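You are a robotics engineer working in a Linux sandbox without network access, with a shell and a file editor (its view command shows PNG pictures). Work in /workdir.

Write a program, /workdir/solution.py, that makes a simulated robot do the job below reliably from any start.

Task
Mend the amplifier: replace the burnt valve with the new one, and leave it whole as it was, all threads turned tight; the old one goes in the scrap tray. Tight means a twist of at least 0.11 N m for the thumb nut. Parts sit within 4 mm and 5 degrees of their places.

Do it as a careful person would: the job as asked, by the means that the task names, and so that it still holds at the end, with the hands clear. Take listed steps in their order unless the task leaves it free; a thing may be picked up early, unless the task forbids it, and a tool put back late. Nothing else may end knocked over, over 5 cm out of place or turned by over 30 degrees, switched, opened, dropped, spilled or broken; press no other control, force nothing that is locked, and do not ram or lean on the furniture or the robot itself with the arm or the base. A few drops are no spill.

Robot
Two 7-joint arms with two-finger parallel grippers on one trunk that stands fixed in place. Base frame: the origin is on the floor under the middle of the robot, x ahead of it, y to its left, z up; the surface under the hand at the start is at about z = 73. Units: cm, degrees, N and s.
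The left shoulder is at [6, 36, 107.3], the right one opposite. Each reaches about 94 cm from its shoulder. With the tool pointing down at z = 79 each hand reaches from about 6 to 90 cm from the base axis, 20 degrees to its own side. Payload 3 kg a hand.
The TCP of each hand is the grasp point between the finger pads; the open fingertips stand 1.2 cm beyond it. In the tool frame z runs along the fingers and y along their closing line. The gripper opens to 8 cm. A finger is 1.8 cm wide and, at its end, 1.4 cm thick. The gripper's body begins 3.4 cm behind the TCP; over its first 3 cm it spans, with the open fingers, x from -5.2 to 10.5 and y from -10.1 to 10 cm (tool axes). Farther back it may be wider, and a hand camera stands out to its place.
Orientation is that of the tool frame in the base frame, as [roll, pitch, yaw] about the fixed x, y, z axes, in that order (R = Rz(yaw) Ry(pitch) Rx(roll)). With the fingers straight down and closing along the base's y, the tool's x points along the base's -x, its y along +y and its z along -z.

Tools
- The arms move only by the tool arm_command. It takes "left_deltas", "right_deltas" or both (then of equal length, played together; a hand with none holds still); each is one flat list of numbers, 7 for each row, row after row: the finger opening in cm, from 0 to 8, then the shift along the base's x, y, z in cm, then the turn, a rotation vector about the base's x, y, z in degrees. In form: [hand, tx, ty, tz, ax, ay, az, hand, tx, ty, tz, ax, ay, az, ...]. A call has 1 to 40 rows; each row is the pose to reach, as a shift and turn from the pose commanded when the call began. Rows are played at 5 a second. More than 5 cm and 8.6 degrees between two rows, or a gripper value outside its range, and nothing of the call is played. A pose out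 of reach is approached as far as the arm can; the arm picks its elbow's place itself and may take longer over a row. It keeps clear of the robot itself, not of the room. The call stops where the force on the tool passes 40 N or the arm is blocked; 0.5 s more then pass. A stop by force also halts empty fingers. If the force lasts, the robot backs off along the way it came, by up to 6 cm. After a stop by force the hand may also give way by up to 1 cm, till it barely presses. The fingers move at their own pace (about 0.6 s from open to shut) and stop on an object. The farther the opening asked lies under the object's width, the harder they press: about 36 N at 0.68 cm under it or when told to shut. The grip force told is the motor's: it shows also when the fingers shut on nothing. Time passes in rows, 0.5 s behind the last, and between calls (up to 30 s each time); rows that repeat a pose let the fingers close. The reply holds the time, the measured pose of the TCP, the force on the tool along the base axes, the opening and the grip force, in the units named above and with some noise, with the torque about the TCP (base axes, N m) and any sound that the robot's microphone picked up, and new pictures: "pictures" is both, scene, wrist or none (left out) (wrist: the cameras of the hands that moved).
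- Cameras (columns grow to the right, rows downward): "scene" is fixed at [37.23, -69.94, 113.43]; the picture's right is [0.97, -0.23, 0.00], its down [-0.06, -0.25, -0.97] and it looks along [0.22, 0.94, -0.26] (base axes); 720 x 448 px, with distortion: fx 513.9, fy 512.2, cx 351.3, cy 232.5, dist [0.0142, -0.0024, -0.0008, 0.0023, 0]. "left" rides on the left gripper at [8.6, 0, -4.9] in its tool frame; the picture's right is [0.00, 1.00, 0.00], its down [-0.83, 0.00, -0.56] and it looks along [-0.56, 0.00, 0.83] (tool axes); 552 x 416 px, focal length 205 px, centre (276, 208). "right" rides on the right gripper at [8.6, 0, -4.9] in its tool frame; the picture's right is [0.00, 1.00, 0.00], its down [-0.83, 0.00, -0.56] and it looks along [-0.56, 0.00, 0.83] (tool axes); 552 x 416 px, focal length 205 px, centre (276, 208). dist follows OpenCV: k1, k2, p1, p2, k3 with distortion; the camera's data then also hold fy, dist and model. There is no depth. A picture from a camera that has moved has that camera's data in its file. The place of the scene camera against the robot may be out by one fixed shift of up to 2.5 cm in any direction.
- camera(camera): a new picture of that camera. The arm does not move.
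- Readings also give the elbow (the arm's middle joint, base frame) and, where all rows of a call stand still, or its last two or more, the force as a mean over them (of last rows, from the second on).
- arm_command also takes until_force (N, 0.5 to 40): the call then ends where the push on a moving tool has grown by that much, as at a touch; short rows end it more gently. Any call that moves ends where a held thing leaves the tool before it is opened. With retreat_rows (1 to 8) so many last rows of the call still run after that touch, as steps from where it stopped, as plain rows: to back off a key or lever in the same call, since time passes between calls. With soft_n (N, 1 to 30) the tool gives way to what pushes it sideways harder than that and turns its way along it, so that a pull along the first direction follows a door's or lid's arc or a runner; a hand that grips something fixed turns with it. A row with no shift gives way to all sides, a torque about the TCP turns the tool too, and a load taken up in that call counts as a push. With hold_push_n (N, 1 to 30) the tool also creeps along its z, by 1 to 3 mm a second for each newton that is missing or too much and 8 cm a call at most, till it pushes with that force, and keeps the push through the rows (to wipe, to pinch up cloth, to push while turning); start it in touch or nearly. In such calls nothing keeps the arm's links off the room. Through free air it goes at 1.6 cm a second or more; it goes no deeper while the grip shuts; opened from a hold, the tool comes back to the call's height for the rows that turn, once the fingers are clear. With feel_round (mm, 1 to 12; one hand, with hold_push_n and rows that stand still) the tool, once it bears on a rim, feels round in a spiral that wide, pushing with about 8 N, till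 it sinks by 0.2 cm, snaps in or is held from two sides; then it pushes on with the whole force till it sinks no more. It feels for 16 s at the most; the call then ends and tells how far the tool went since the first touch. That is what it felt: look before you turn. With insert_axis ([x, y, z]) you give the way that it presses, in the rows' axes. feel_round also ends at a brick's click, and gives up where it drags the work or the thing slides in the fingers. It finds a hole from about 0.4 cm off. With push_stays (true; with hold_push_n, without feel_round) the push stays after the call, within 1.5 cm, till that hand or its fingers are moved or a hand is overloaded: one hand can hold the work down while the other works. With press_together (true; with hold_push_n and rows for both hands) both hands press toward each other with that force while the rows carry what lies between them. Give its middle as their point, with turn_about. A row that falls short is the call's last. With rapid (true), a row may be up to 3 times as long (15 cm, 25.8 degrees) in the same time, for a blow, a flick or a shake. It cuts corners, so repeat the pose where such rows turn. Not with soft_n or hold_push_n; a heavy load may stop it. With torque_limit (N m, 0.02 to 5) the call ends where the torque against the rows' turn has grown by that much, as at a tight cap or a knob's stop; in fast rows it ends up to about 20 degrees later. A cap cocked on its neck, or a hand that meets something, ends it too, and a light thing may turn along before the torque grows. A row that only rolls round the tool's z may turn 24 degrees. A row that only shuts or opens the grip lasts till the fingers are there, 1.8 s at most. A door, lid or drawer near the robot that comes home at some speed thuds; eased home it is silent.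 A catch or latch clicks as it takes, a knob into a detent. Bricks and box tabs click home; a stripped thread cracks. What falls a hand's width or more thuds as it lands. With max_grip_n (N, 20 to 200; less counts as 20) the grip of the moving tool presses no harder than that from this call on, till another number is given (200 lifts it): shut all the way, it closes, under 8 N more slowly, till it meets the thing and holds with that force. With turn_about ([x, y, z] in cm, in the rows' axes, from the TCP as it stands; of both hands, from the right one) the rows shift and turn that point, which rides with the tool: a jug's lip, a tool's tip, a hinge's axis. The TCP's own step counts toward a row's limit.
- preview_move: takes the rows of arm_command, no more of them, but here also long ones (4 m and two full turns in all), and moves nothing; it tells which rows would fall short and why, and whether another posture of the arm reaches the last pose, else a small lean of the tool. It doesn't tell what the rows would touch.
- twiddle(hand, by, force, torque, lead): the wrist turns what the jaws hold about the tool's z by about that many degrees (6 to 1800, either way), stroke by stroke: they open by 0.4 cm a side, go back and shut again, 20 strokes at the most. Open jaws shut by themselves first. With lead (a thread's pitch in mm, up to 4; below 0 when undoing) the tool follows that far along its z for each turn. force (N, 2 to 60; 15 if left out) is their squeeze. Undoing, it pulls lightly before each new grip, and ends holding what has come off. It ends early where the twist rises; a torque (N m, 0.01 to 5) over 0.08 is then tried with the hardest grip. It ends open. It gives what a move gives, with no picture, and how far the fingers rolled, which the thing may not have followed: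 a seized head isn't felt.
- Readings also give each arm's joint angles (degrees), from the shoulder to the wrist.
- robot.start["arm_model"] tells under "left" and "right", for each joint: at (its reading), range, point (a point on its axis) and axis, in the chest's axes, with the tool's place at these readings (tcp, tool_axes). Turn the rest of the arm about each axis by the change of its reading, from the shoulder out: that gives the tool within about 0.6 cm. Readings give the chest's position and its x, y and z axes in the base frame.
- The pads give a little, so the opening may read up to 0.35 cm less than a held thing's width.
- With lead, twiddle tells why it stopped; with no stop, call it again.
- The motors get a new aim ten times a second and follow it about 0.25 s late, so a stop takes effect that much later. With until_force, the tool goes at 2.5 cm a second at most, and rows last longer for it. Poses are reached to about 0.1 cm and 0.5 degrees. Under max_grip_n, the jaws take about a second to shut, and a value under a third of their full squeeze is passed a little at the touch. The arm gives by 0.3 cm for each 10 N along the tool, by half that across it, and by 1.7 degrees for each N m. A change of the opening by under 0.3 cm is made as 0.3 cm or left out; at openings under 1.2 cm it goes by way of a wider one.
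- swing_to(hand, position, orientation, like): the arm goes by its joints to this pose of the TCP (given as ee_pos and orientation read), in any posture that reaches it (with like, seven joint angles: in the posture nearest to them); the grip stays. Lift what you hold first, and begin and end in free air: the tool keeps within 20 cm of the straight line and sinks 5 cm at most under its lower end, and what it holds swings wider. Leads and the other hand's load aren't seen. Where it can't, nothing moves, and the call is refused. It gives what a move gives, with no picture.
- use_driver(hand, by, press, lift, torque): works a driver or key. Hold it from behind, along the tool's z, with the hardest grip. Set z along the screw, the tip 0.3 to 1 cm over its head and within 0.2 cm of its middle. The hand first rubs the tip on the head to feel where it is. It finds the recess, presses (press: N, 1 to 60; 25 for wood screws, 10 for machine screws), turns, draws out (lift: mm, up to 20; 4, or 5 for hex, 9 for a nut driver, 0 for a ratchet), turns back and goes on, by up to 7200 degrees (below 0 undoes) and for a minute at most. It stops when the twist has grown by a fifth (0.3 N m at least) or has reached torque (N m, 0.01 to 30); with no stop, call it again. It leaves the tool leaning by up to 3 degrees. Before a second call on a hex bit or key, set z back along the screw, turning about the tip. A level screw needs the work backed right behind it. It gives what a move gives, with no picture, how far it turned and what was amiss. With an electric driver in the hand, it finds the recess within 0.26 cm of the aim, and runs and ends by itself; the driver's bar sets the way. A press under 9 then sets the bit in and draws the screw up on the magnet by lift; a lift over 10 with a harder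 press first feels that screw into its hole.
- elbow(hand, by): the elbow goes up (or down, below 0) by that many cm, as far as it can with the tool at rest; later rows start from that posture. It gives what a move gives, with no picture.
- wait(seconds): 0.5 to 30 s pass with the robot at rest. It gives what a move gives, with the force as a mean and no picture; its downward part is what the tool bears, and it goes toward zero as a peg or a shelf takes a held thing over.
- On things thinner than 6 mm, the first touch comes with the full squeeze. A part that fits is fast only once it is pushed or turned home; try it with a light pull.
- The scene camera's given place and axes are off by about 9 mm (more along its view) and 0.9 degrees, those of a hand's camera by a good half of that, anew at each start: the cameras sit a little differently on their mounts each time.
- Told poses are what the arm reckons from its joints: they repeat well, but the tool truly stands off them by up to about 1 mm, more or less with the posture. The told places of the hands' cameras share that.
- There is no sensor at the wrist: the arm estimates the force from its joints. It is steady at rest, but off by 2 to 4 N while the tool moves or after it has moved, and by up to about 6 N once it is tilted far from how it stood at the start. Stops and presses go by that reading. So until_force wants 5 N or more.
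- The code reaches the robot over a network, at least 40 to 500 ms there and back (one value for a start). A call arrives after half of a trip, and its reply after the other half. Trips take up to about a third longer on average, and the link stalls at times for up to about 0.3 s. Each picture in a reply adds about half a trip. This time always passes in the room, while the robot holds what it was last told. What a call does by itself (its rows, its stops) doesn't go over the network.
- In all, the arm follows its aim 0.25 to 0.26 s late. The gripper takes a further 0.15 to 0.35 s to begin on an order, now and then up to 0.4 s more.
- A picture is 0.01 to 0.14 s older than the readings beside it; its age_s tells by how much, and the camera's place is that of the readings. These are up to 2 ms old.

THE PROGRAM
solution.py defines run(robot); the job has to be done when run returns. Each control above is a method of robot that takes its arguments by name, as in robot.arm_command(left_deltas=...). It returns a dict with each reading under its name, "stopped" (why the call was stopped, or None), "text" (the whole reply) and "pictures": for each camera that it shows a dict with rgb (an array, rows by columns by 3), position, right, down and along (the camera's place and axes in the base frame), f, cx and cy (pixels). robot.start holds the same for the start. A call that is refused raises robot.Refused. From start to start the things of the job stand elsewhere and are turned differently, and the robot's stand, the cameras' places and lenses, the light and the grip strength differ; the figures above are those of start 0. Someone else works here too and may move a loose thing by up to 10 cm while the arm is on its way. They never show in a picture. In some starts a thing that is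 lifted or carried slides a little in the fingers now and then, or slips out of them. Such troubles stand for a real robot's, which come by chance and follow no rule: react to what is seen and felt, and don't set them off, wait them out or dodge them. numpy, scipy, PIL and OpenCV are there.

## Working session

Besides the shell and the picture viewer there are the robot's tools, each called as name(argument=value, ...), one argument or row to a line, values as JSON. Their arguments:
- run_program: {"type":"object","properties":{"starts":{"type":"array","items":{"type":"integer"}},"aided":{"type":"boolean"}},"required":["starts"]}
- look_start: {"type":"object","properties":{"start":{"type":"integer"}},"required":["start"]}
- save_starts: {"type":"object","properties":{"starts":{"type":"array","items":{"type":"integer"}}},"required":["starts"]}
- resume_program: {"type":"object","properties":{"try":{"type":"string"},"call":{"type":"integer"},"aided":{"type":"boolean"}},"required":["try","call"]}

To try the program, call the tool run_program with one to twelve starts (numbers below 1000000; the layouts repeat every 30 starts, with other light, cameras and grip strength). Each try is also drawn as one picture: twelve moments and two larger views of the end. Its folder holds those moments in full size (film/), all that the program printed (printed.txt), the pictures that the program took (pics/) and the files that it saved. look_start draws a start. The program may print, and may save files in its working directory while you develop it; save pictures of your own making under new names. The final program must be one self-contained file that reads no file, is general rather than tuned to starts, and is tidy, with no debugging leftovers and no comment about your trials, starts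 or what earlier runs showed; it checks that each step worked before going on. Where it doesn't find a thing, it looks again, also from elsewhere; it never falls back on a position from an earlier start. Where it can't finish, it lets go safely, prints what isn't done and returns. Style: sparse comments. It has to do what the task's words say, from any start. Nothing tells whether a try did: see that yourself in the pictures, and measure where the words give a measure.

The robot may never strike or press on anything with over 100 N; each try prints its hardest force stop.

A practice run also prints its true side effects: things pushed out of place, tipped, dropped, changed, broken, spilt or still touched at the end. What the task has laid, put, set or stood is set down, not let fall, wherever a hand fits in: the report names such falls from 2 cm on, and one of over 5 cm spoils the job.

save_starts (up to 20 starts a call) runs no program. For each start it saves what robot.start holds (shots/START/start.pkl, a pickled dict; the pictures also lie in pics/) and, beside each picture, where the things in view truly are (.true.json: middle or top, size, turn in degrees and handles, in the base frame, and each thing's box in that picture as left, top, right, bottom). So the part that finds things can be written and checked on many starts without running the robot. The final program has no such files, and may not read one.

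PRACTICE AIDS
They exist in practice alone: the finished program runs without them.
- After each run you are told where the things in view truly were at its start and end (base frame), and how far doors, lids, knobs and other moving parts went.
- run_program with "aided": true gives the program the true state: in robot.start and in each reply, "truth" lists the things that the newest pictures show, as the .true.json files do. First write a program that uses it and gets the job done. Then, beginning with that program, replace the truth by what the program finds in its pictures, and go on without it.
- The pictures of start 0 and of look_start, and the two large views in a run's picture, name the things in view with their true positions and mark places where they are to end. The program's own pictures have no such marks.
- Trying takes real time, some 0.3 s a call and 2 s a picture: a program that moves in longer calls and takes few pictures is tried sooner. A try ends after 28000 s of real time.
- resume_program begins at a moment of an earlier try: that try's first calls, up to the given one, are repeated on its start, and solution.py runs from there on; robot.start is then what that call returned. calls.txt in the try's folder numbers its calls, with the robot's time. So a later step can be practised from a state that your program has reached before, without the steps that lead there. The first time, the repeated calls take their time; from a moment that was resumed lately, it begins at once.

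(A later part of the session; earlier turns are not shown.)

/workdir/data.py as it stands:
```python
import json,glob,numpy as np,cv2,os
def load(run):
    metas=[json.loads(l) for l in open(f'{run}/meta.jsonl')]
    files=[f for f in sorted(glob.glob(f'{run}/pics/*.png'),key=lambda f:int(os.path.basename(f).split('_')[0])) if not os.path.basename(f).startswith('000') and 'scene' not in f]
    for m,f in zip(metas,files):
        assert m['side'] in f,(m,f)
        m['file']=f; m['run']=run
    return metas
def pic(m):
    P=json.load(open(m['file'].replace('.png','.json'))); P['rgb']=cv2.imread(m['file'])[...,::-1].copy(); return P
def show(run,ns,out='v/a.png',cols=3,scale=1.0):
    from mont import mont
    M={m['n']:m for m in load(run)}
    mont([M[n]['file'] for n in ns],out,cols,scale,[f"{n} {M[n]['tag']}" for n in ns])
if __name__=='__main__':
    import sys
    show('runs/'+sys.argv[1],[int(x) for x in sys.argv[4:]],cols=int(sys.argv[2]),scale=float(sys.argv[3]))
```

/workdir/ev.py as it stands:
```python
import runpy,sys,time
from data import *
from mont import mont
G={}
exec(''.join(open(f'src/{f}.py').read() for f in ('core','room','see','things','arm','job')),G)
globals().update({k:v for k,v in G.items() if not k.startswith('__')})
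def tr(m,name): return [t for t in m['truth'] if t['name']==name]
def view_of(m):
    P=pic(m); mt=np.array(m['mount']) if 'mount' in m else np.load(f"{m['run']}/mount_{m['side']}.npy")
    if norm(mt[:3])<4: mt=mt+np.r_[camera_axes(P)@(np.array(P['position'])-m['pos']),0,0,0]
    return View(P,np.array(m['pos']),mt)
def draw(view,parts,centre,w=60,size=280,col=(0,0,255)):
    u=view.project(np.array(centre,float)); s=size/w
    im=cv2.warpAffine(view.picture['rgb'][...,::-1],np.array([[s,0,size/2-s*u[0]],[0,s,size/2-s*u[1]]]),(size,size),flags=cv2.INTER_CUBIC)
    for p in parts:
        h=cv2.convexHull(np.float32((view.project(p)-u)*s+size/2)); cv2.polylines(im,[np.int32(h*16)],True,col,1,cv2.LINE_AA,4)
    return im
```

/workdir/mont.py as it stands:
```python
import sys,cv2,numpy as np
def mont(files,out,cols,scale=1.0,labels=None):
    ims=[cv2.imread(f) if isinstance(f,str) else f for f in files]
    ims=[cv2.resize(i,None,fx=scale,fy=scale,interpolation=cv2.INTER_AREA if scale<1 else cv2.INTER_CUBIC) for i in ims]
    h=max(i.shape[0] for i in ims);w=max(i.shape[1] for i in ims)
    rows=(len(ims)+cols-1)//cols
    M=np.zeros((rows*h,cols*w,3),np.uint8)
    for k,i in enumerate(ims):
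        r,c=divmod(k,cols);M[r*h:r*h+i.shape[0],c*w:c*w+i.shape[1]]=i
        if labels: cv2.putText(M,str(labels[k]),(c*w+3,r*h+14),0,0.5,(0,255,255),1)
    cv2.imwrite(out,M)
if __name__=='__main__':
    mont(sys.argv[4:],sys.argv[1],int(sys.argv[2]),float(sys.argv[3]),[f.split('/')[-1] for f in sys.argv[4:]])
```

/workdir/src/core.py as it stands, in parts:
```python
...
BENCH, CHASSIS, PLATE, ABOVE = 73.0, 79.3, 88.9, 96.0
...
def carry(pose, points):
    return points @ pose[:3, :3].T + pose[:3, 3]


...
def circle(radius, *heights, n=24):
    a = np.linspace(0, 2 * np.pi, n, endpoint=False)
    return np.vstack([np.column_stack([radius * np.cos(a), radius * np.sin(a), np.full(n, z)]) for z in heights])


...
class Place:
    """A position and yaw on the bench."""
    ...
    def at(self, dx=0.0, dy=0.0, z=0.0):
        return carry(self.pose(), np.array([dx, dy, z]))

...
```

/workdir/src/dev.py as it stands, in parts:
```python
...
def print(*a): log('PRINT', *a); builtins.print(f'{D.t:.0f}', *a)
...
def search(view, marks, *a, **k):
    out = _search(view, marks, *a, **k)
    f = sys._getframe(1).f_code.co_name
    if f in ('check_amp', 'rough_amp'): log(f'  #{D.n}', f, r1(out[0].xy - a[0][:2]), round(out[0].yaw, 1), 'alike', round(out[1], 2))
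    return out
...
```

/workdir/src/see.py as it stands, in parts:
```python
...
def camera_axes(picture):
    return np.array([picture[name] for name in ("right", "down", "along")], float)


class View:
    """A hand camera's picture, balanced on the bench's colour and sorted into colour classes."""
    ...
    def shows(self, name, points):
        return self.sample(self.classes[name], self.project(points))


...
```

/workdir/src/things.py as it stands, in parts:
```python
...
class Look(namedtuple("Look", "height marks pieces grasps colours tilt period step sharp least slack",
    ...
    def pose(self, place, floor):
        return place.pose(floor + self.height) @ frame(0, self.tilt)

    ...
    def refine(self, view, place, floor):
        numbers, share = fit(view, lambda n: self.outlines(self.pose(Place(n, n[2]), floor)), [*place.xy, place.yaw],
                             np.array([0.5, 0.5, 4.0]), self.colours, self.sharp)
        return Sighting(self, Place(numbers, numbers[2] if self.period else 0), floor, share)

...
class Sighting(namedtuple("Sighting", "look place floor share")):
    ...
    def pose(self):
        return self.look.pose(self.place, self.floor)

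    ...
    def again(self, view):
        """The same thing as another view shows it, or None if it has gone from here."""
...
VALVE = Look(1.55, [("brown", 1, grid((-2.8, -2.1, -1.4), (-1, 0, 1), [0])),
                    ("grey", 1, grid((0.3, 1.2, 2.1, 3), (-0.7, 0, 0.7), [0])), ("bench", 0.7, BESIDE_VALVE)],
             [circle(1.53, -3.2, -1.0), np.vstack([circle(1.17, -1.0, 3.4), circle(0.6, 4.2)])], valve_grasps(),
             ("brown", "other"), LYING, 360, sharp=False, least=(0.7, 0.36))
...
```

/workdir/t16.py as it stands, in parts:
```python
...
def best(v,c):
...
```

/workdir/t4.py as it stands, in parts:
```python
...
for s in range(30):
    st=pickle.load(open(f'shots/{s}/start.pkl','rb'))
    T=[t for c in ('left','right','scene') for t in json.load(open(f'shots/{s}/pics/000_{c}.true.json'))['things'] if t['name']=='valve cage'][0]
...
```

View /workdir/v/a.png

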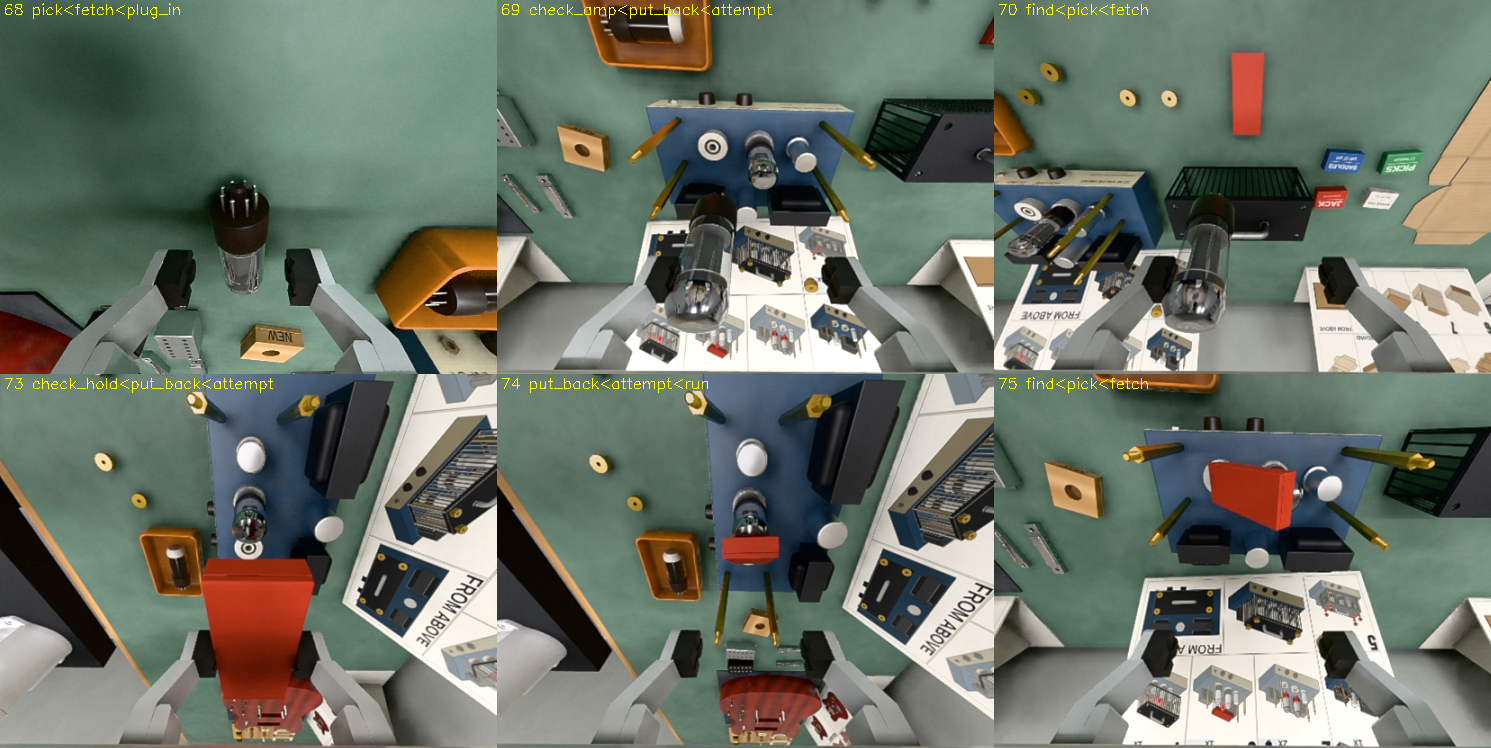

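```bash
cd /workdir && cat > t24.py <<'E'
from ev import *
M={m['n']:m for m in load('runs/023_start19')}
for n in (69,70,71,72):
    m=M[n]; R=np.array(m['rot']); 
    for t in tr(m,'valve'):
        print(n,m['gap'],np.round(R.T@(np.array(t['centre'])-m['pos']),2),t)
ims=[]
for n in (69,70):
    im=cv2.imread(M[n]['file'])[190:400,130:340]
    ims.append(cv2.resize(im,None,fx=3.5,fy=3.5,interpolation=cv2.INTER_CUBIC))
cv2.imwrite('v/a.png',np.hstack(ims))
E
python3 t24.py; grep -h "grip .* valve\b" runs/0{18,19,20,21,22,23}*/log.txt | grep -v "cage\|damper" | cut -c1-90 | head -60
```

```text
69 7.95 [ 0.36  1.2  13.68] {'name': 'valve', 'centre': [58.4, 0.2, 83.3], 'size': [3.2, 3.2, 8.8], 'yaw': -91.0, 'tilt': 0, 'foot_top_z': [78.9, 87.6]}
69 7.95 [-0.02 -2.63  2.48] {'name': 'valve', 'centre': [58.8, -3.6, 94.5], 'size': [3.2, 3.2, 8.8], 'yaw': -118.0, 'tilt': 0, 'foot_top_z': [90.1, 98.8]}
70 7.95 [-10.59 -28.78  13.79] {'name': 'valve', 'centre': [58.4, 0.2, 83.3], 'size': [3.2, 3.2, 8.8], 'yaw': -91.0, 'tilt': 0, 'foot_top_z': [78.9, 87.6]}
70 7.95 [-0.08 -2.58  2.6 ] {'name': 'valve', 'centre': [47.8, 26.4, 94.4], 'size': [3.2, 3.2, 8.8], 'yaw': -118.0, 'tilt': 0, 'foot_top_z': [90.0, 98.8]}
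71 5.46 [-15.85 -28.77  -1.87] {'name': 'valve', 'centre': [58.4, 0.2, 83.3], 'size': [3.2, 3.2, 8.8], 'yaw': -91.0, 'tilt': 0, 'foot_top_z': [78.9, 87.6]}
71 5.46 [15.5   2.18  6.63] {'name': 'valve', 'centre': [27.2, 31.3, 74.8], 'size': [3.2, 3.2, 8.8], 'yaw': -92.0, 'tilt': 92, 'foot_top_z': [72.8, 76.8]}
72 5.46 [-15.9  -28.85  -5.38] {'name': 'valve', 'centre': [58.4, 0.2, 83.3], 'size': [3.2, 3.2, 8.8], 'yaw': -91.0, 'tilt': 0, 'foot_top_z': [78.9, 87.6]}
72 5.46 [15.25  2.21  3.32] {'name': 'valve', 'centre': [27.4, 31.4, 74.6], 'size': [3.2, 3.2, 8.8], 'yaw': -92.0, 'tilt': 92, 'foot_top_z': [72.5, 76.7]}
   498 c216   grip left burnt valve 2.9 [58.52, 4.26, 85.52] ([0.0, 0.0, 6.6], 0.0)
   516 c223   grip right burnt valve 3.06 [44.91, -0.0, 97.61] handy
   496 c212   grip left burnt valve 2.91 [63.52, 14.35, 85.59] ([0.0, 0.0, 6.6], 0.0)
   513 c219   grip right burnt valve 3.11 [44.93, 0.0, 97.58] handy
   502 c211   grip left burnt valve 2.9 [68.59, -5.68, 85.56] ([0.0, 0.0, 6.6], 0.0)
   520 c218   grip right burnt valve 3.08 [44.9, -0.01, 97.61] handy
   569 c259   grip left burnt valve 2.91 [58.57, -5.56, 85.55] ([0.0, 0.0, 6.6], 0.0)
   586 c266   grip right burnt valve 3.09 [44.97, 0.05, 97.59] handy
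   498 c216   grip left burnt valve 2.9 [58.52, 4.27, 85.51] ([0.0, 0.0, 6.6], 0.0)
   516 c223   grip right burnt valve 3.06 [44.95, 0.05, 97.64] handy
   498 c216   grip left burnt valve 2.9 [58.51, 4.32, 85.52] ([0.0, 0.0, 6.6], 0.0)
   516 c223   grip right burnt valve 3.06 [44.98, 0.01, 97.58] handy
   574 c253   grip right new valve 3.54 [46.76, -6.82, 74.57] ([-2.1, 0.0, 1.6], 0.0)
   605 c274   grip right new valve 3.08 [40.23, -4.46, 74.56] handy
   626 c283   grip left new valve 2.88 [44.97, -0.06, 102.03] ([0.0, 0.0, 6.6], 0.0)
   657 c298   grip right new valve 3.08 [44.95, -0.08, 97.6] handy
   705 c326   grip right new valve 3.1 [39.55, -5.21, 74.59] handy
   725 c335   grip left new valve 2.85 [44.9, -0.02, 102.04] ([0.0, 0.0, 6.6], 0.0)
   756 c349   grip right new valve 3.08 [45.0, -0.05, 97.59] handy
   803 c377   grip right new valve 3.1 [39.6, -5.22, 74.51] handy
   824 c386   grip left new valve 2.88 [44.96, -0.06, 101.95] ([0.0, 0.0, 6.6], 0.0)
   856 c401   grip right new valve 3.1 [44.96, 0.04, 97.61] handy
   498 c216   grip left burnt valve 2.9 [58.51, 4.35, 85.58] ([0.0, 0.0, 6.6], 0.0)
   516 c223   grip right burnt valve 3.06 [44.98, 0.04, 97.61] handy
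   574 c254   grip right new valve 3.52 [46.72, -6.82, 74.55] ([-2.1, 0.0, 1.6], 0.0)
   606 c276   grip right new valve 3.08 [39.96, -5.4, 74.57] handy
   627 c285   grip left new valve 2.85 [44.98, -0.03, 102.02] ([0.0, 0.0, 6.6], 0.0)
   651 c298   grip left new valve 2.85 [58.56, 4.28, 85.65] ([0.0, 0.0, 6.6], 0.0)
   497 c209   grip left burnt valve 2.91 [63.54, 14.45, 85.52] ([0.0, 0.0, 6.6], 0.0)
   514 c216   grip right burnt valve 3.08 [44.95, -0.03, 97.58] handy
   577 c249   grip right new valve 3.08 [49.41, -5.03, 74.56] handy
   597 c258   grip left new valve 2.88 [44.95, -0.0, 102.03] ([0.0, 0.0, 6.6], 0.0)
   621 c271   grip left new valve 2.88 [63.57, 14.45, 85.7] ([0.0, 0.0, 6.6], 0.0)
   502 c208   grip left burnt valve 2.9 [68.61, -5.56, 85.57] ([0.0, 0.0, 6.6], 0.0)
   520 c215   grip right burnt valve 3.08 [44.98, 0.03, 97.62] handy
   578 c262   grip left burnt valve 2.91 [58.61, -5.5, 85.51] ([0.0, 0.0, 6.6], 0.0)
   595 c269   grip right burnt valve 3.06 [44.99, -0.01, 97.63] handy
   663 c308   grip right new valve 2.82 [69.22, -25.03, 74.54] ([3.0, 0.0, 1.6], 0.0)
   694 c329   grip right new valve 3.09 [39.34, -30.02, 74.55] handy
   715 c338   grip left new valve 2.82 [44.99, 0.04, 101.98] ([0.0, 0.0, 6.6], 0.0)
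   741 c351   grip left new valve 2.85 [58.72, -5.49, 85.89] ([0.0, 0.0, 6.6], 0.0)
   536 c223   grip left burnt valve 2.9 [58.56, -0.76, 85.55] ([0.0, 0.0, 6.6], 0.0)
   554 c230   grip right burnt valve 3.07 [44.97, 0.0, 97.61] handy
   511 c211   grip left burnt valve 2.91 [58.59, -5.55, 85.57] ([0.0, 0.0, 6.6], 0.0)
   529 c218   grip right burnt valve 3.07 [45.01, -0.04, 97.57] handy
   587 c250   grip right new valve 2.78 [46.36, -22.24, 74.56] ([0.0, 0.0, 1.6], 0.0)
   626 c273   grip right new valve 3.07 [41.65, -16.52, 74.52] handy
   646 c282   grip left new valve 2.86 [44.99, 0.0, 102.04] ([0.0, 0.0, 6.6], 0.0)
   670 c294   grip left new valve 2.86 [58.62, -5.56, 85.69] ([0.0, 0.0, 6.6], 0.0)
   510 c210   grip left burnt valve 2.91 [58.56, 4.43, 85.53] ([0.0, 0.0, 6.6], 0.0)
   528 c217   grip right burnt valve 3.08 [45.02, 0.04, 97.57] handy
   587 c247   grip right new valve 3.08 [38.47, -2.14, 74.55] handy
   607 c256   grip left new valve 2.87 [45.06, 0.0, 102.03] ([0.0, 0.0, 6.6], 0.0)
   631 c268   grip left new valve 2.87 [58.61, 4.5, 85.69] ([0.0, 0.0, 6.6], 0.0)
```

View /workdir/v/a.png

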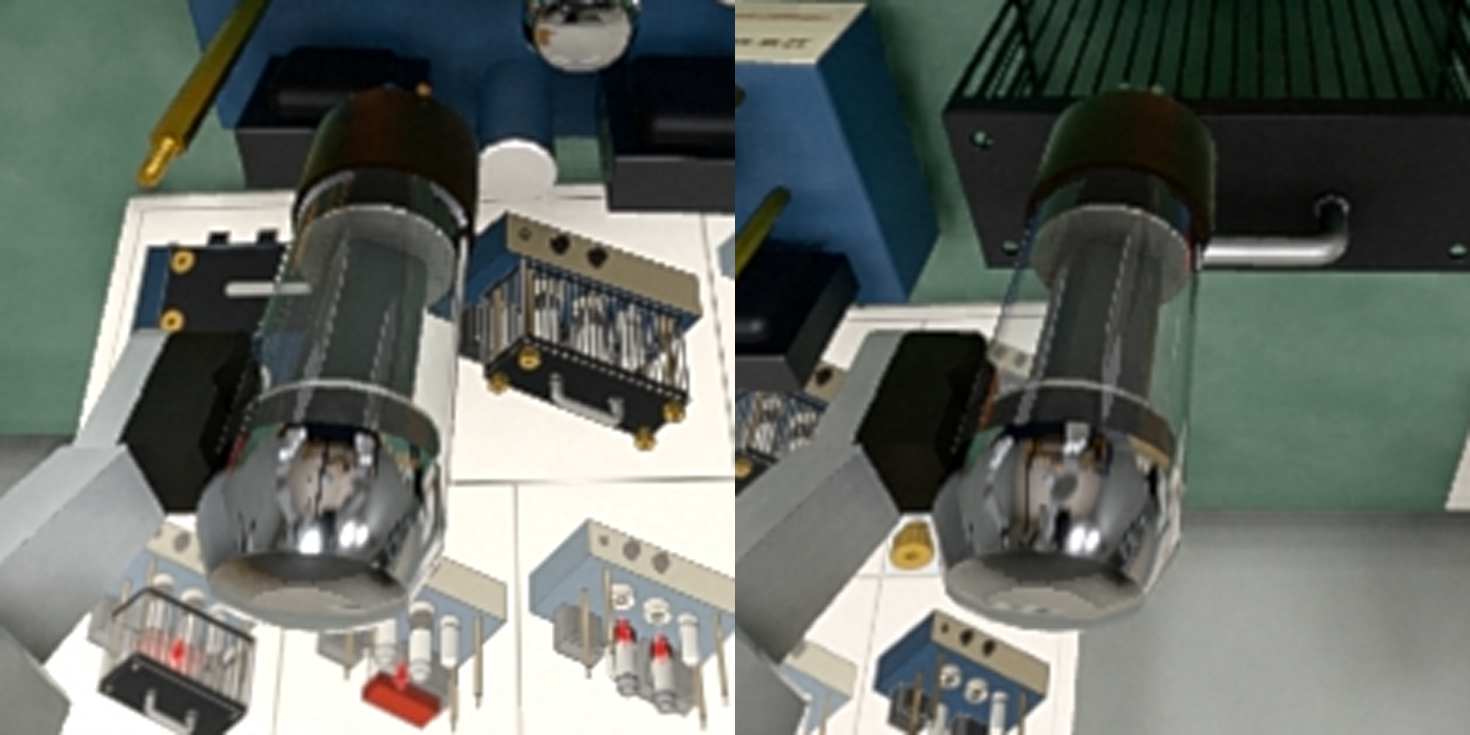

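```bash
cd /workdir
cat > t25.py <<'E'
from ev import *
from mont import mont
fs=[];ls=[]
for run,ns in (('023_start10',(49,50,51)),('023_start25',(53,54,55)),('023_start1',(89,90,91))):
    M={m['n']:m for m in load('runs/'+run)}
    for n in ns: fs.append(M[n]['file']); ls.append(f"{run} {n}")
    if run.endswith('t1'):
        for n in ns: print(n,M[n]['pos'],[(t['centre'],t['tilt']) for t in tr(M[n],'thumb nut')])
mont(fs,'v/a.png',3,0.95,ls)
E
python3 t25.py
```

```text
89 [58.91, 10.84, 96.98] []
90 [76.45, 10.34, 96.94] []
91 [78.35, 16.18, 97.06] []
```

View /workdir/v/a.png

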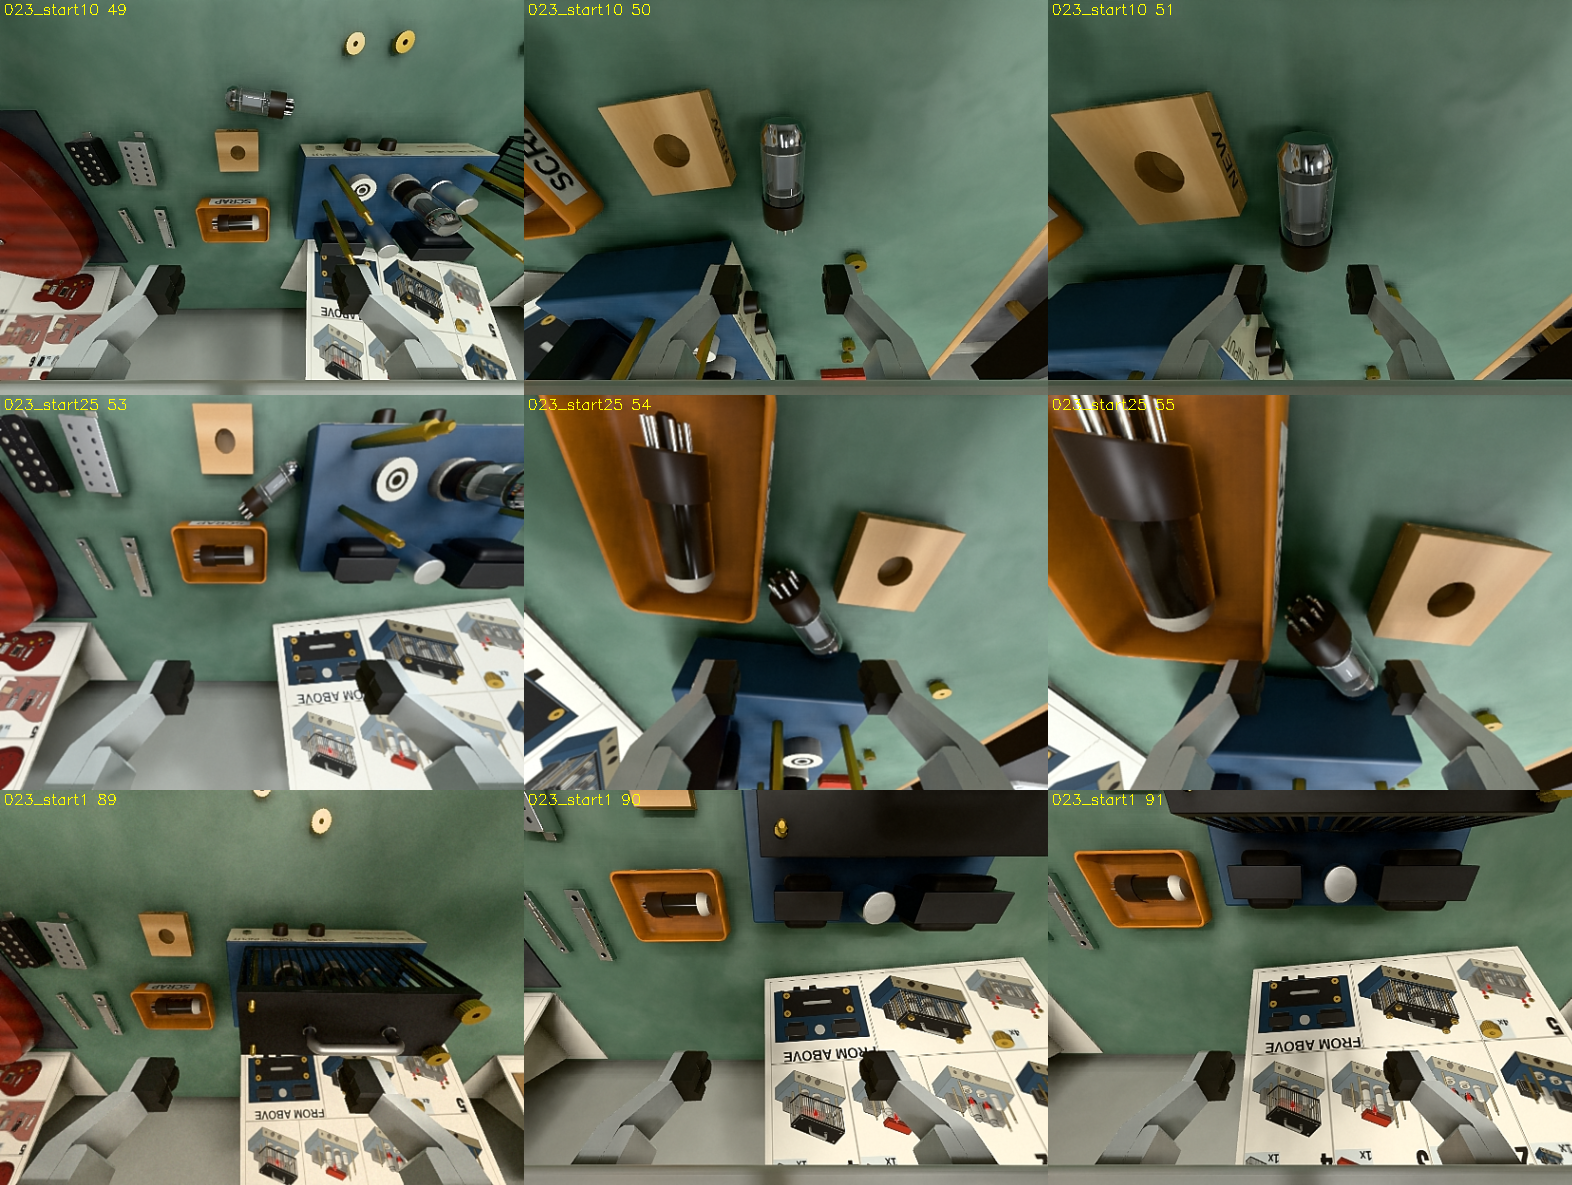

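```bash
cd /workdir && cat > t26.py <<'E'
from ev import *
M={m['n']:m for m in load('runs/023_start10')}
for n,pl in ((51,Place([58.69,-19.03],264.2)),(55,Place([58.7,-19.03],264.1))):
    v=view_of(M[n]); s=Sighting(VALVE,pl,BENCH,1)
    place,alike=search(v,VALVE.marks,s.pos,0.8,0.8,pl.yaw+np.array([-5,0,5]))
    print(place.xy,place.yaw,alike,[(name,round(float(v.shows(name,carry(place.pose(74.55),p)).mean()),2)) for name,w,p in VALVE.marks])
    for st in (place,pl):
        r=VALVE.refine(v,st,BENCH); print(r.place.xy,r.place.yaw,r.share)
cv2.imwrite('v/a.png',np.hstack([np.uint8(255*v.classes[c]) for c in ('bench','brown','grey')]))
M={m['n']:m for m in load('runs/023_start25')}
for t in M[53]['truth']: print(t)
print(M[53]['amp'])
E
python3 t26.py
```

```text
[ 58.882 -17.462] 258.8 0.8798339366912842 [('brown', 0.68), ('grey', 1.0), ('bench', 1.0)]
[ 59.05354709 -16.17219393] 261.341317374403 0.4829236680928331
[ 58.62442    -18.85125874] 266.98204878571784 0.38415894512501025
[ 59.02  -17.462] 256.70000000000005 0.863644540309906 [('brown', 0.67), ('grey', 0.98), ('bench', 0.97)]
[ 59.04044329 -16.18724017] 261.30291279859233 0.4797093726694584
[ 58.60526177 -18.8371315 ] 267.169490195263 0.42657342657342656
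{'name': 'valve damper', 'centre': [42.4, 33.9, 73.7], 'size': [10.0, 4.0, 1.5], 'yaw': 0.0, 'tilt': 0, 'foot_top_z': [73.0, 74.5]}
{'name': 'valve cage', 'centre': [57.7, 33.2, 79.3], 'size': [20.0, 8.0, 12.7], 'yaw': -90.0, 'tilt': 0, 'foot_top_z': [73.0, 85.7]}
{'name': 'valve', 'centre': [58.6, 5.2, 83.3], 'size': [3.2, 3.2, 8.8], 'yaw': -90.0, 'tilt': 0, 'foot_top_z': [78.9, 87.6]}
{'name': 'valve', 'centre': [60.1, -12.7, 74.5], 'size': [3.2, 3.2, 8.8], 'yaw': -153.0, 'tilt': 92, 'foot_top_z': [72.6, 76.5]}
{'name': 'thumb nut', 'centre': [42.5, 17.7, 73.6], 'size': [2.0, 1.9, 1.3], 'yaw': 170.0, 'tilt': 0, 'foot_top_z': [73.0, 74.3]}
{'name': 'thumb nut', 'centre': [42.6, 23.3, 73.6], 'size': [2.0, 1.9, 1.3], 'yaw': 150.0, 'tilt': 0, 'foot_top_z': [73.0, 74.3]}
{'name': 'thumb nut', 'centre': [42.5, -3.3, 73.6], 'size': [2.0, 1.9, 1.3], 'yaw': 118.0, 'tilt': 0, 'foot_top_z': [73.0, 74.3]}
{'name': 'thumb nut', 'centre': [42.5, 2.2, 73.6], 'size': [2.0, 1.9, 1.3], 'yaw': 122.0, 'tilt': 0, 'foot_top_z': [73.0, 74.3]}
{'name': 'burnt valve', 'centre': [68.5, -19.0, 74.9], 'size': [3.2, 3.2, 8.8], 'yaw': 0.0, 'tilt': 92, 'foot_top_z': [73.0, 76.9]}
{'name': 'scrap', 'top': [68.2, -19.1, 73.4], 'size': [11.9, 7.9], 'yaw': -90.0}
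{'name': 'scrap tray', 'centre': [68.2, -19.1, 74.6], 'size': [12.5, 8.5, 3.2], 'yaw': -90.0, 'tilt': 0, 'foot_top_z': [73.0, 76.2]}
{'name': 'valve holder', 'centre': [55.3, -17.5, 73.9], 'size': [6.0, 6.0, 1.8], 'yaw': -90.0, 'tilt': 0, 'foot_top_z': [73.0, 74.8]}
{'name': 'valve amp', 'centre': [61.1, 4.0, 81.4], 'size': [25.0, 16.3, 16.9], 'yaw': -90.0, 'tilt': 0, 'foot_top_z': [73.0, 89.9]}
{'name': 'covered pickup', 'centre': [56.8, -32.3, 74.2], 'size': [3.8, 8.4, 2.5], 'yaw': -94.0, 'tilt': 0, 'foot_top_z': [73.0, 75.5]}
{'name': 'tailpiece', 'centre': [71.3, -33.0, 73.7], 'size': [1.9, 10.2, 1.5], 'yaw': -93.0, 'tilt': 0, 'foot_top_z': [73.0, 74.5]}
{'name': 'saddle box', 'centre': [52.1, 50.0, 73.8], 'size': [5.8, 3.4, 1.7], 'yaw': -94.0, 'tilt': 0, 'foot_top_z': [73.0, 74.7]}
[58.61314371495423, 3.9616376271469473, -0.05281614019754515]
```

View /workdir/v/a.png

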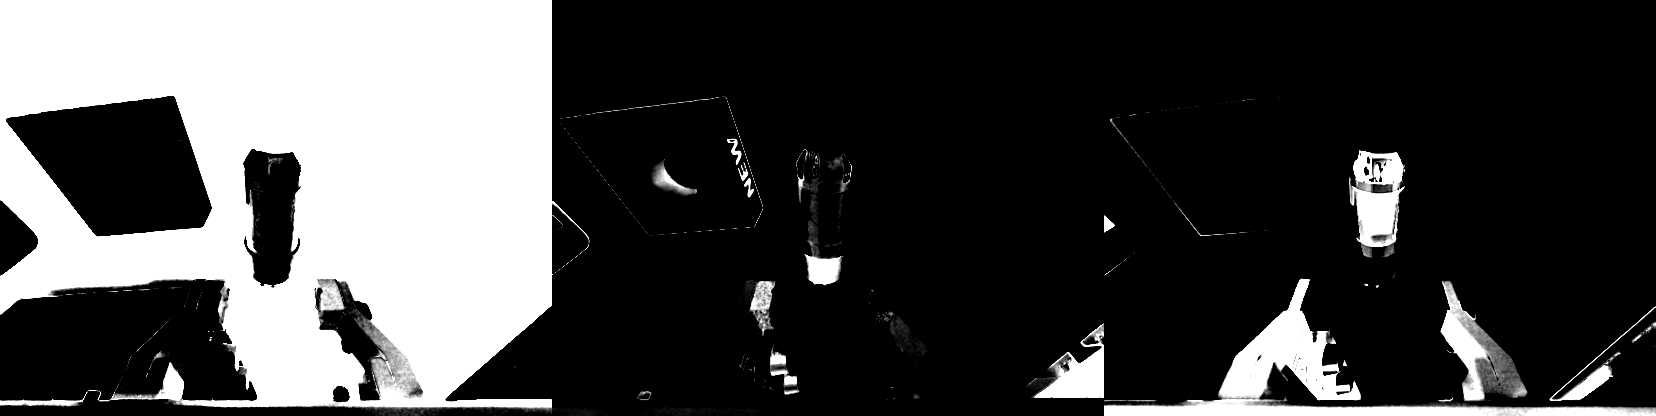

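```bash
cd /workdir && ls runs | tr '\n' ' '; ls runs/015_start25; grep -n -i "valve" runs/015_start25/log.txt | cut -c1-200 | head -30; grep -n "def pick_valve" -A45 src/aided.py | cut -c1-170; ls shots | tr '\n' ' '
```

```text
003_start7 004_start0 005_start0 006_start0 007_start0 007_start1 007_start10 007_start19 008_start0 009_start0 010_start0 011_start0 012_start0 013_start0 013_start2 013_start3 013_start4 013_start5 013_start8 014_start0 014_start2 014_start3 014_start8 015_start0 015_start10 015_start19 015_start25 016_start0 016_start1 016_start2 016_start3 017_start4 017_start5 017_start6 017_start7 018_start0 018_start1 018_start10 018_start19 019_start0 020_start0 021_start0 022_start1 022_start10 022_start19 022_start25 022_start27 022_start3 023_start1 023_start10 023_start19 023_start25 023_start27 023_start3 calls.txt
film
film.png
log.txt
meta.jsonl
mount_left.npy
mount_right.npy
pics
printed.txt
solution.py
1:names ['burnt valve', 'covered pickup', 'guitar bridge', 'open-coil pickup', 'scrap', 'scrap tray', 'tailpiece', 'thumb nut', 'valve', 'valve amp', 'valve cage', 'valve holder']
39:29 cage_on valve cage [58.6, 4.0, 85.5] tool [ 0.  -0.  12.5] yaw -90.0 tilt 0 gap 3.96 q [ 66  21 -38 110  16  54 -69]
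41:31 cage_held valve cage [58.6, 4.0, 98.2] tool [-0.  -0.   5.8] yaw -90.0 tilt 0 gap 0.94 q [ 68  17 -41 106  12  62 -67]
42:32 cage_spot valve cage [57.5, 31.9, 98.2] tool [-0.1 -0.   5.8] yaw -90.0 tilt 0 gap 0.94 q [ 54  -5 -49 127  -4  56 -82]
44:33 cage_parked valve cage [57.6, 32.0, 79.3] tool [-0.   0.  12.7] yaw -90.0 tilt 0 gap 4.03 q [ 54  12 -50 133  14  40 -96]
45:['burnt valve', 'covered pickup', 'leaflet', 'open-coil pickup', 'scrap', 'scrap tray', 'thumb nut', 'valve', 'valve amp', 'valve cage', 'valve damper', 'valve holder']
46:35 damper_on valve damper [58.6, 2.3, 87.3] tool [0.  0.  7.7] yaw -90.0 tilt 0 gap 5.53 q [ 68  26 -39 108  20  53 -70]
48:36 damper_held valve damper [58.6, 2.3, 94.7] tool [0.  0.  0.3] yaw -90.0 tilt 0 gap 3.94 q [ 67  26 -38 108  19  53 -70]
49:37 damper_spot valve damper [42.6, 34.0, 81.7] tool [ 0.  -0.   0.2] yaw 0.0 tilt 0 gap 3.94 q [ 62   9 -52 160  29  16 -18]
52:38 damper_parked valve damper [42.6, 33.9, 73.7] tool [-0.  -0.   9.3] yaw 0.0 tilt 0 gap 5.54 q [ 65   5 -58 162  17  16  -9]
53:40 burnt burnt valve [58.6, -0.6, 83.3] tool [ 0.  -0.1 12.7] yaw -90.0 tilt 0 gap 4.39 q [ 57  24 -25 104  12  54 -63]
56:41 burnt_held burnt valve [58.6, -0.6, 96.7] tool [0.  0.  2.3] yaw -90.0 tilt 0 gap 2.9 q [ 58  22 -26 103  11  57 -62]
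57:42 burnt_held burnt valve [45.0, 0.0, 99.7] tool [-0.   0.   2.3] yaw 0.0 tilt 0 gap 2.9 q [ 73   0 -30 126   0  54  42]
58:43 side12 burnt valve [45.0, 0.0, 99.6] tool [-2.   0.1 12. ] yaw 0.0 tilt 0 gap 5.01 q [   2    8    3  148   95   88 -156]
60:46 side_held burnt valve [45.0, 0.0, 99.6] tool [-2.  0. -0.] yaw 0.0 tilt 0 gap 3.07 q [  12   12   12  142  110   78 -157]
61:47 lying_held burnt valve [45.0, -9.9, 97.6] tool [-2.1 -0.  -0. ] yaw 0.0 tilt 90 gap 3.07 q [  4  -9  28 143   6  45 -62]
64:49 tray_over burnt valve [68.3, -19.0, 83.0] tool [-2.1  0.  -0. ] yaw 1.0 tilt 90 gap 3.07 q [ -9  38  24 106 -23  41 -62]
67:50 tray_done burnt valve [68.5, -18.9, 74.9] tool [-2.1 -0.2 10.1] yaw 0.0 tilt 92 gap 3.77 q [-11  36  26 106 -22  43 -62]
68:{'name': 'valve', 'centre': [60.1, -12.7, 74.5], 'size': [3.2, 3.2, 8.8], 'yaw': -153.0, 'tilt': 92, 'foot_top_z': [72.6, 76.5]}
70:53 hover valve [60.1, -12.7, 74.5] tool [0.  1.7 8.5] yaw -153.0 tilt 92 gap 4.71 q [ -2  29  23 126 -35  19 -58]
74:54 lying_held valve [60.6, -13.1, 74.5] tool [0.6 1.3 8.6] yaw -179.0 tilt 92 gap 1.79 q [ -2  28  23 126 -35  19 -58]
76:{'name': 'valve', 'centre': [60.6, -13.1, 74.5], 'size': [3.2, 3.2, 8.8], 'yaw': -179.0, 'tilt': 92, 'foot_top_z': [72.6, 76.5]}
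78:58 hover valve [60.6, -13.1, 74.5] tool [-1.   0.2  8. ] yaw -179.0 tilt 92 gap 4.71 q [-17  37  39 117 -37  39 -35]
82:59 lying_held valve [60.6, -13.1, 74.5] tool [-1.   0.2  8. ] yaw -179.0 tilt 92 gap 1.79 q [-17  36  38 117 -37  38 -35]
84:{'name': 'valve', 'centre': [60.6, -13.1, 74.5], 'size': [3.2, 3.2, 8.8], 'yaw': -179.0, 'tilt': 92, 'foot_top_z': [72.6, 76.5]}
86:63 hover valve [60.6, -13.1, 74.5] tool [-1.   0.1  8. ] yaw -179.0 tilt 92 gap 4.71 q [-27  44  50 115 -48  45 -28]
90:64 lying_held valve [60.6, -13.1, 74.5] tool [-1.   0.1  8. ] yaw -179.0 tilt 92 gap 1.79 q [-27  44  50 115 -48  45 -29]
92:{'name': 'valve', 'centre': [60.6, -13.1, 74.5], 'size': [3.2, 3.2, 8.8], 'yaw': -179.0, 'tilt': 92, 'foot_top_z': [72.6, 76.5]}
94:68 hover valve [60.6, -13.1, 74.5] tool [-1.   0.1  8. ] yaw -179.0 tilt 92 gap 4.71 q [-28  45  52 115 -50  46 -28]
98:69 lying_held valve [60.6, -13.1, 74.5] tool [-1.   0.1  8. ] yaw -179.0 tilt 92 gap 1.79 q [-28  44  51 115 -49  46 -28]
0 1 10 11 12 13 14 15 16 17 18 19 2 20 21 22 23 24 25 26 27 28 29 3 4 5 6 7 8 9 
```

```bash
cd /workdir && ls shots/0 shots/0/pics; cat > t27.py <<'E'
from ev import *
import pickle
S={}
tiles=[]
for s in range(30):
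    T={}
    for f in glob.glob(f'shots/{s}/pics/*.true.json'):
        J=json.load(open(f)); J=J if isinstance(J,list) else J.get('things',J)
        for t in J:
            if 'centre' in t: T[(t['name'],tuple(t['centre']))]=t
    T=list(T.values()); S[s]=T
    amp=[t for t in T if t['name']=='valve amp'][0]['centre']
    v=[t for t in T if t['name']=='valve' and t['centre'][2]<78]
    im=np.full((330,300,3),255,np.uint8)
    P=lambda p:(int(150-4*(p[1]-amp[1]+12)),int(130-4*(p[0]-amp[0])))
    for t in T:
        if t['centre'][2]>82 or t['centre'][2]<73 : continue
        if t['name']=='valve': continue
        c=Place(t['centre'],t['yaw']); hx,hy=t['size'][0]/2,t['size'][1]/2
        pts=np.array([P(c.at(a*hx,b*hy)) for a,b in((1,1),(1,-1),(-1,-1),(-1,1))])
        cv2.polylines(im,[pts],True,(0,0,0),1)
    for t in v: cv2.circle(im,P(t['centre']),17,(0,0,255),1); cv2.circle(im,P(t['centre']),6,(0,0,255),-1)
    cv2.putText(im,str(s),(3,15),0,0.5,(255,0,0)); cv2.rectangle(im,(0,0),(299,329),(128,128,128))
    tiles.append(im); print(s,[(t['centre'],t['yaw']) for t in v],amp)
pickle.dump(S,open('v/layouts.pkl','wb'))
cv2.imwrite('v/a.png',np.vstack([np.hstack(tiles[k:k+6]) for k in range(0,30,6)]))
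E
python3 t27.py
```

```text
shots/0:
pics
start.pkl

shots/0/pics:
000_left.json
000_left.png
000_left.true.json
000_right.json
000_right.png
000_right.true.json
000_scene.json
000_scene.png
000_scene.true.json
0 [([45.6, -5.2, 74.5], 46.0)] [61.1, 9.0, 81.4]Traceback (most recent call last):
  File "/workdir/t27.py", line 12, in <module>
    amp=[t for t in T if t['name']=='valve amp'][0]['centre']
        ~~~~~~~~~~~~~~~~~~~~~~~~~~~~~~~~~~~~~~~~^^^
IndexError: list index out of range
```

View /workdir/v/a.png

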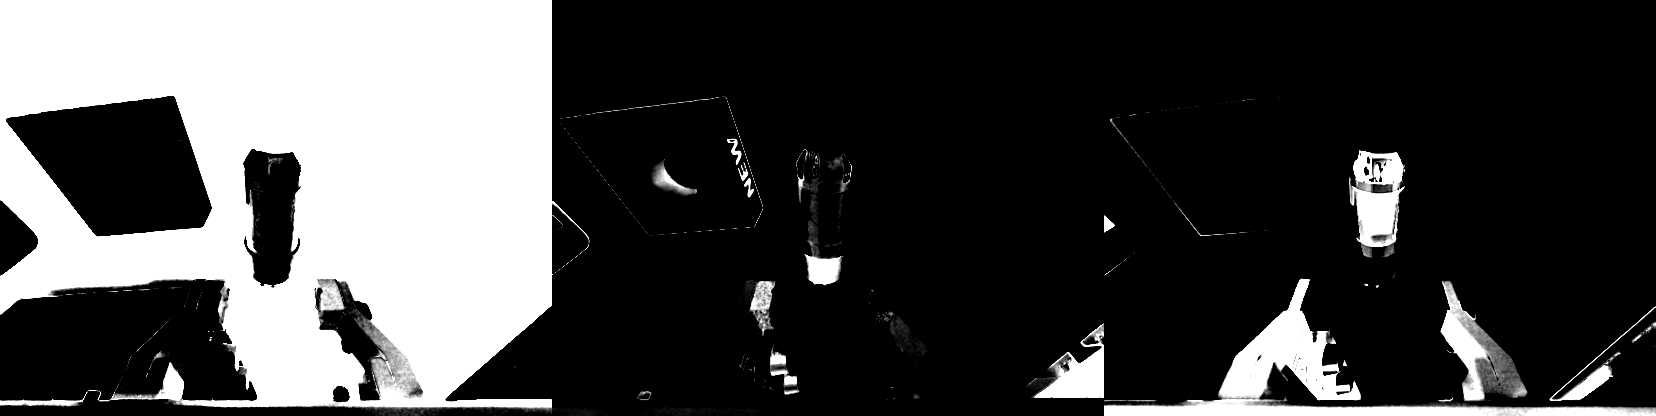

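```bash
cd /workdir && cat > t27.py <<'E'
from ev import *
import pickle
S={}
tiles=[]
for s in range(30):
    T={}
    for f in glob.glob(f'shots/{s}/pics/*.true.json'):
        J=json.load(open(f)); J=J if isinstance(J,list) else J.get('things',J)
        for t in J:
            if 'centre' in t: T[(t['name'],tuple(t['centre']))]=t
    T=list(T.values())
    C=[t for t in T if t['name']=='valve cage'][0]['centre']
    T=[t for t in T if t['name']!='valve amp']+[dict(name='valve amp',centre=[C[0]+2.55,C[1],76],size=[25,16.3,6],yaw=-90)]
    v=[t for t in T if t['name']=='valve' and t['centre'][2]<78]
    st=pickle.load(open(f'shots/{s}/start.pkl','rb')); best=None
    for side in ('left','right'):
        Pp=st['pictures'][side]; pos=np.array(st[side+'_ee_pos'],float)
        vw=View(Pp,pos,np.r_[camera_axes(Pp)@(Pp['position']-pos),0,0,0])
        for t in v:
            pl,al=search(vw,VALVE.marks[:2]+[VALVE.marks[2]],t['centre'],1.0,0.5,np.arange(0,360,10.))
            if not best or al>best[1]: best=pl,al
    im=np.full((270,300,3),255,np.uint8)
    P=lambda p:(int(150-4*(p[1]-C[1]+12)),int(90-4*(p[0]-C[0])))
    for t in T:
        if t['centre'][2]>82 or t['centre'][2]<73 : continue
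        if t['name']=='valve': continue
        c=Place(t['centre'],t['yaw']); hx,hy=t['size'][0]/2,t['size'][1]/2
        cv2.polylines(im,[np.array([P(c.at(a*hx,b*hy)) for a,b in((1,1),(1,-1),(-1,-1),(-1,1))])],True,(0,0,0),1)
    for t in v:
        c=Place(t['centre'],best[0].yaw)
        cv2.polylines(im,[np.array([P(c.at(a*4.4,b*1.6)) for a,b in((1,1),(1,-1),(-1,-1),(-1,1))])],True,(0,0,255),1); cv2.circle(im,P(c.at(-2.1)),4,(0,0,128),-1)
    cv2.putText(im,f'{s} {best[1]:.2f}' if best else str(s),(3,15),0,0.5,(255,0,0)); cv2.rectangle(im,(0,0),(299,269),(128,128,128))
    S[s]=dict(things=T,C=C,valve=v and (v[0]['centre'],best[0].yaw))
    tiles.append(im)
pickle.dump(S,open('v/layouts.pkl','wb'))
cv2.imwrite('v/a.png',np.vstack([np.hstack(tiles[k:k+6]) for k in range(0,30,6)]))
E
python3 t27.py
```

```text
(no output)
```

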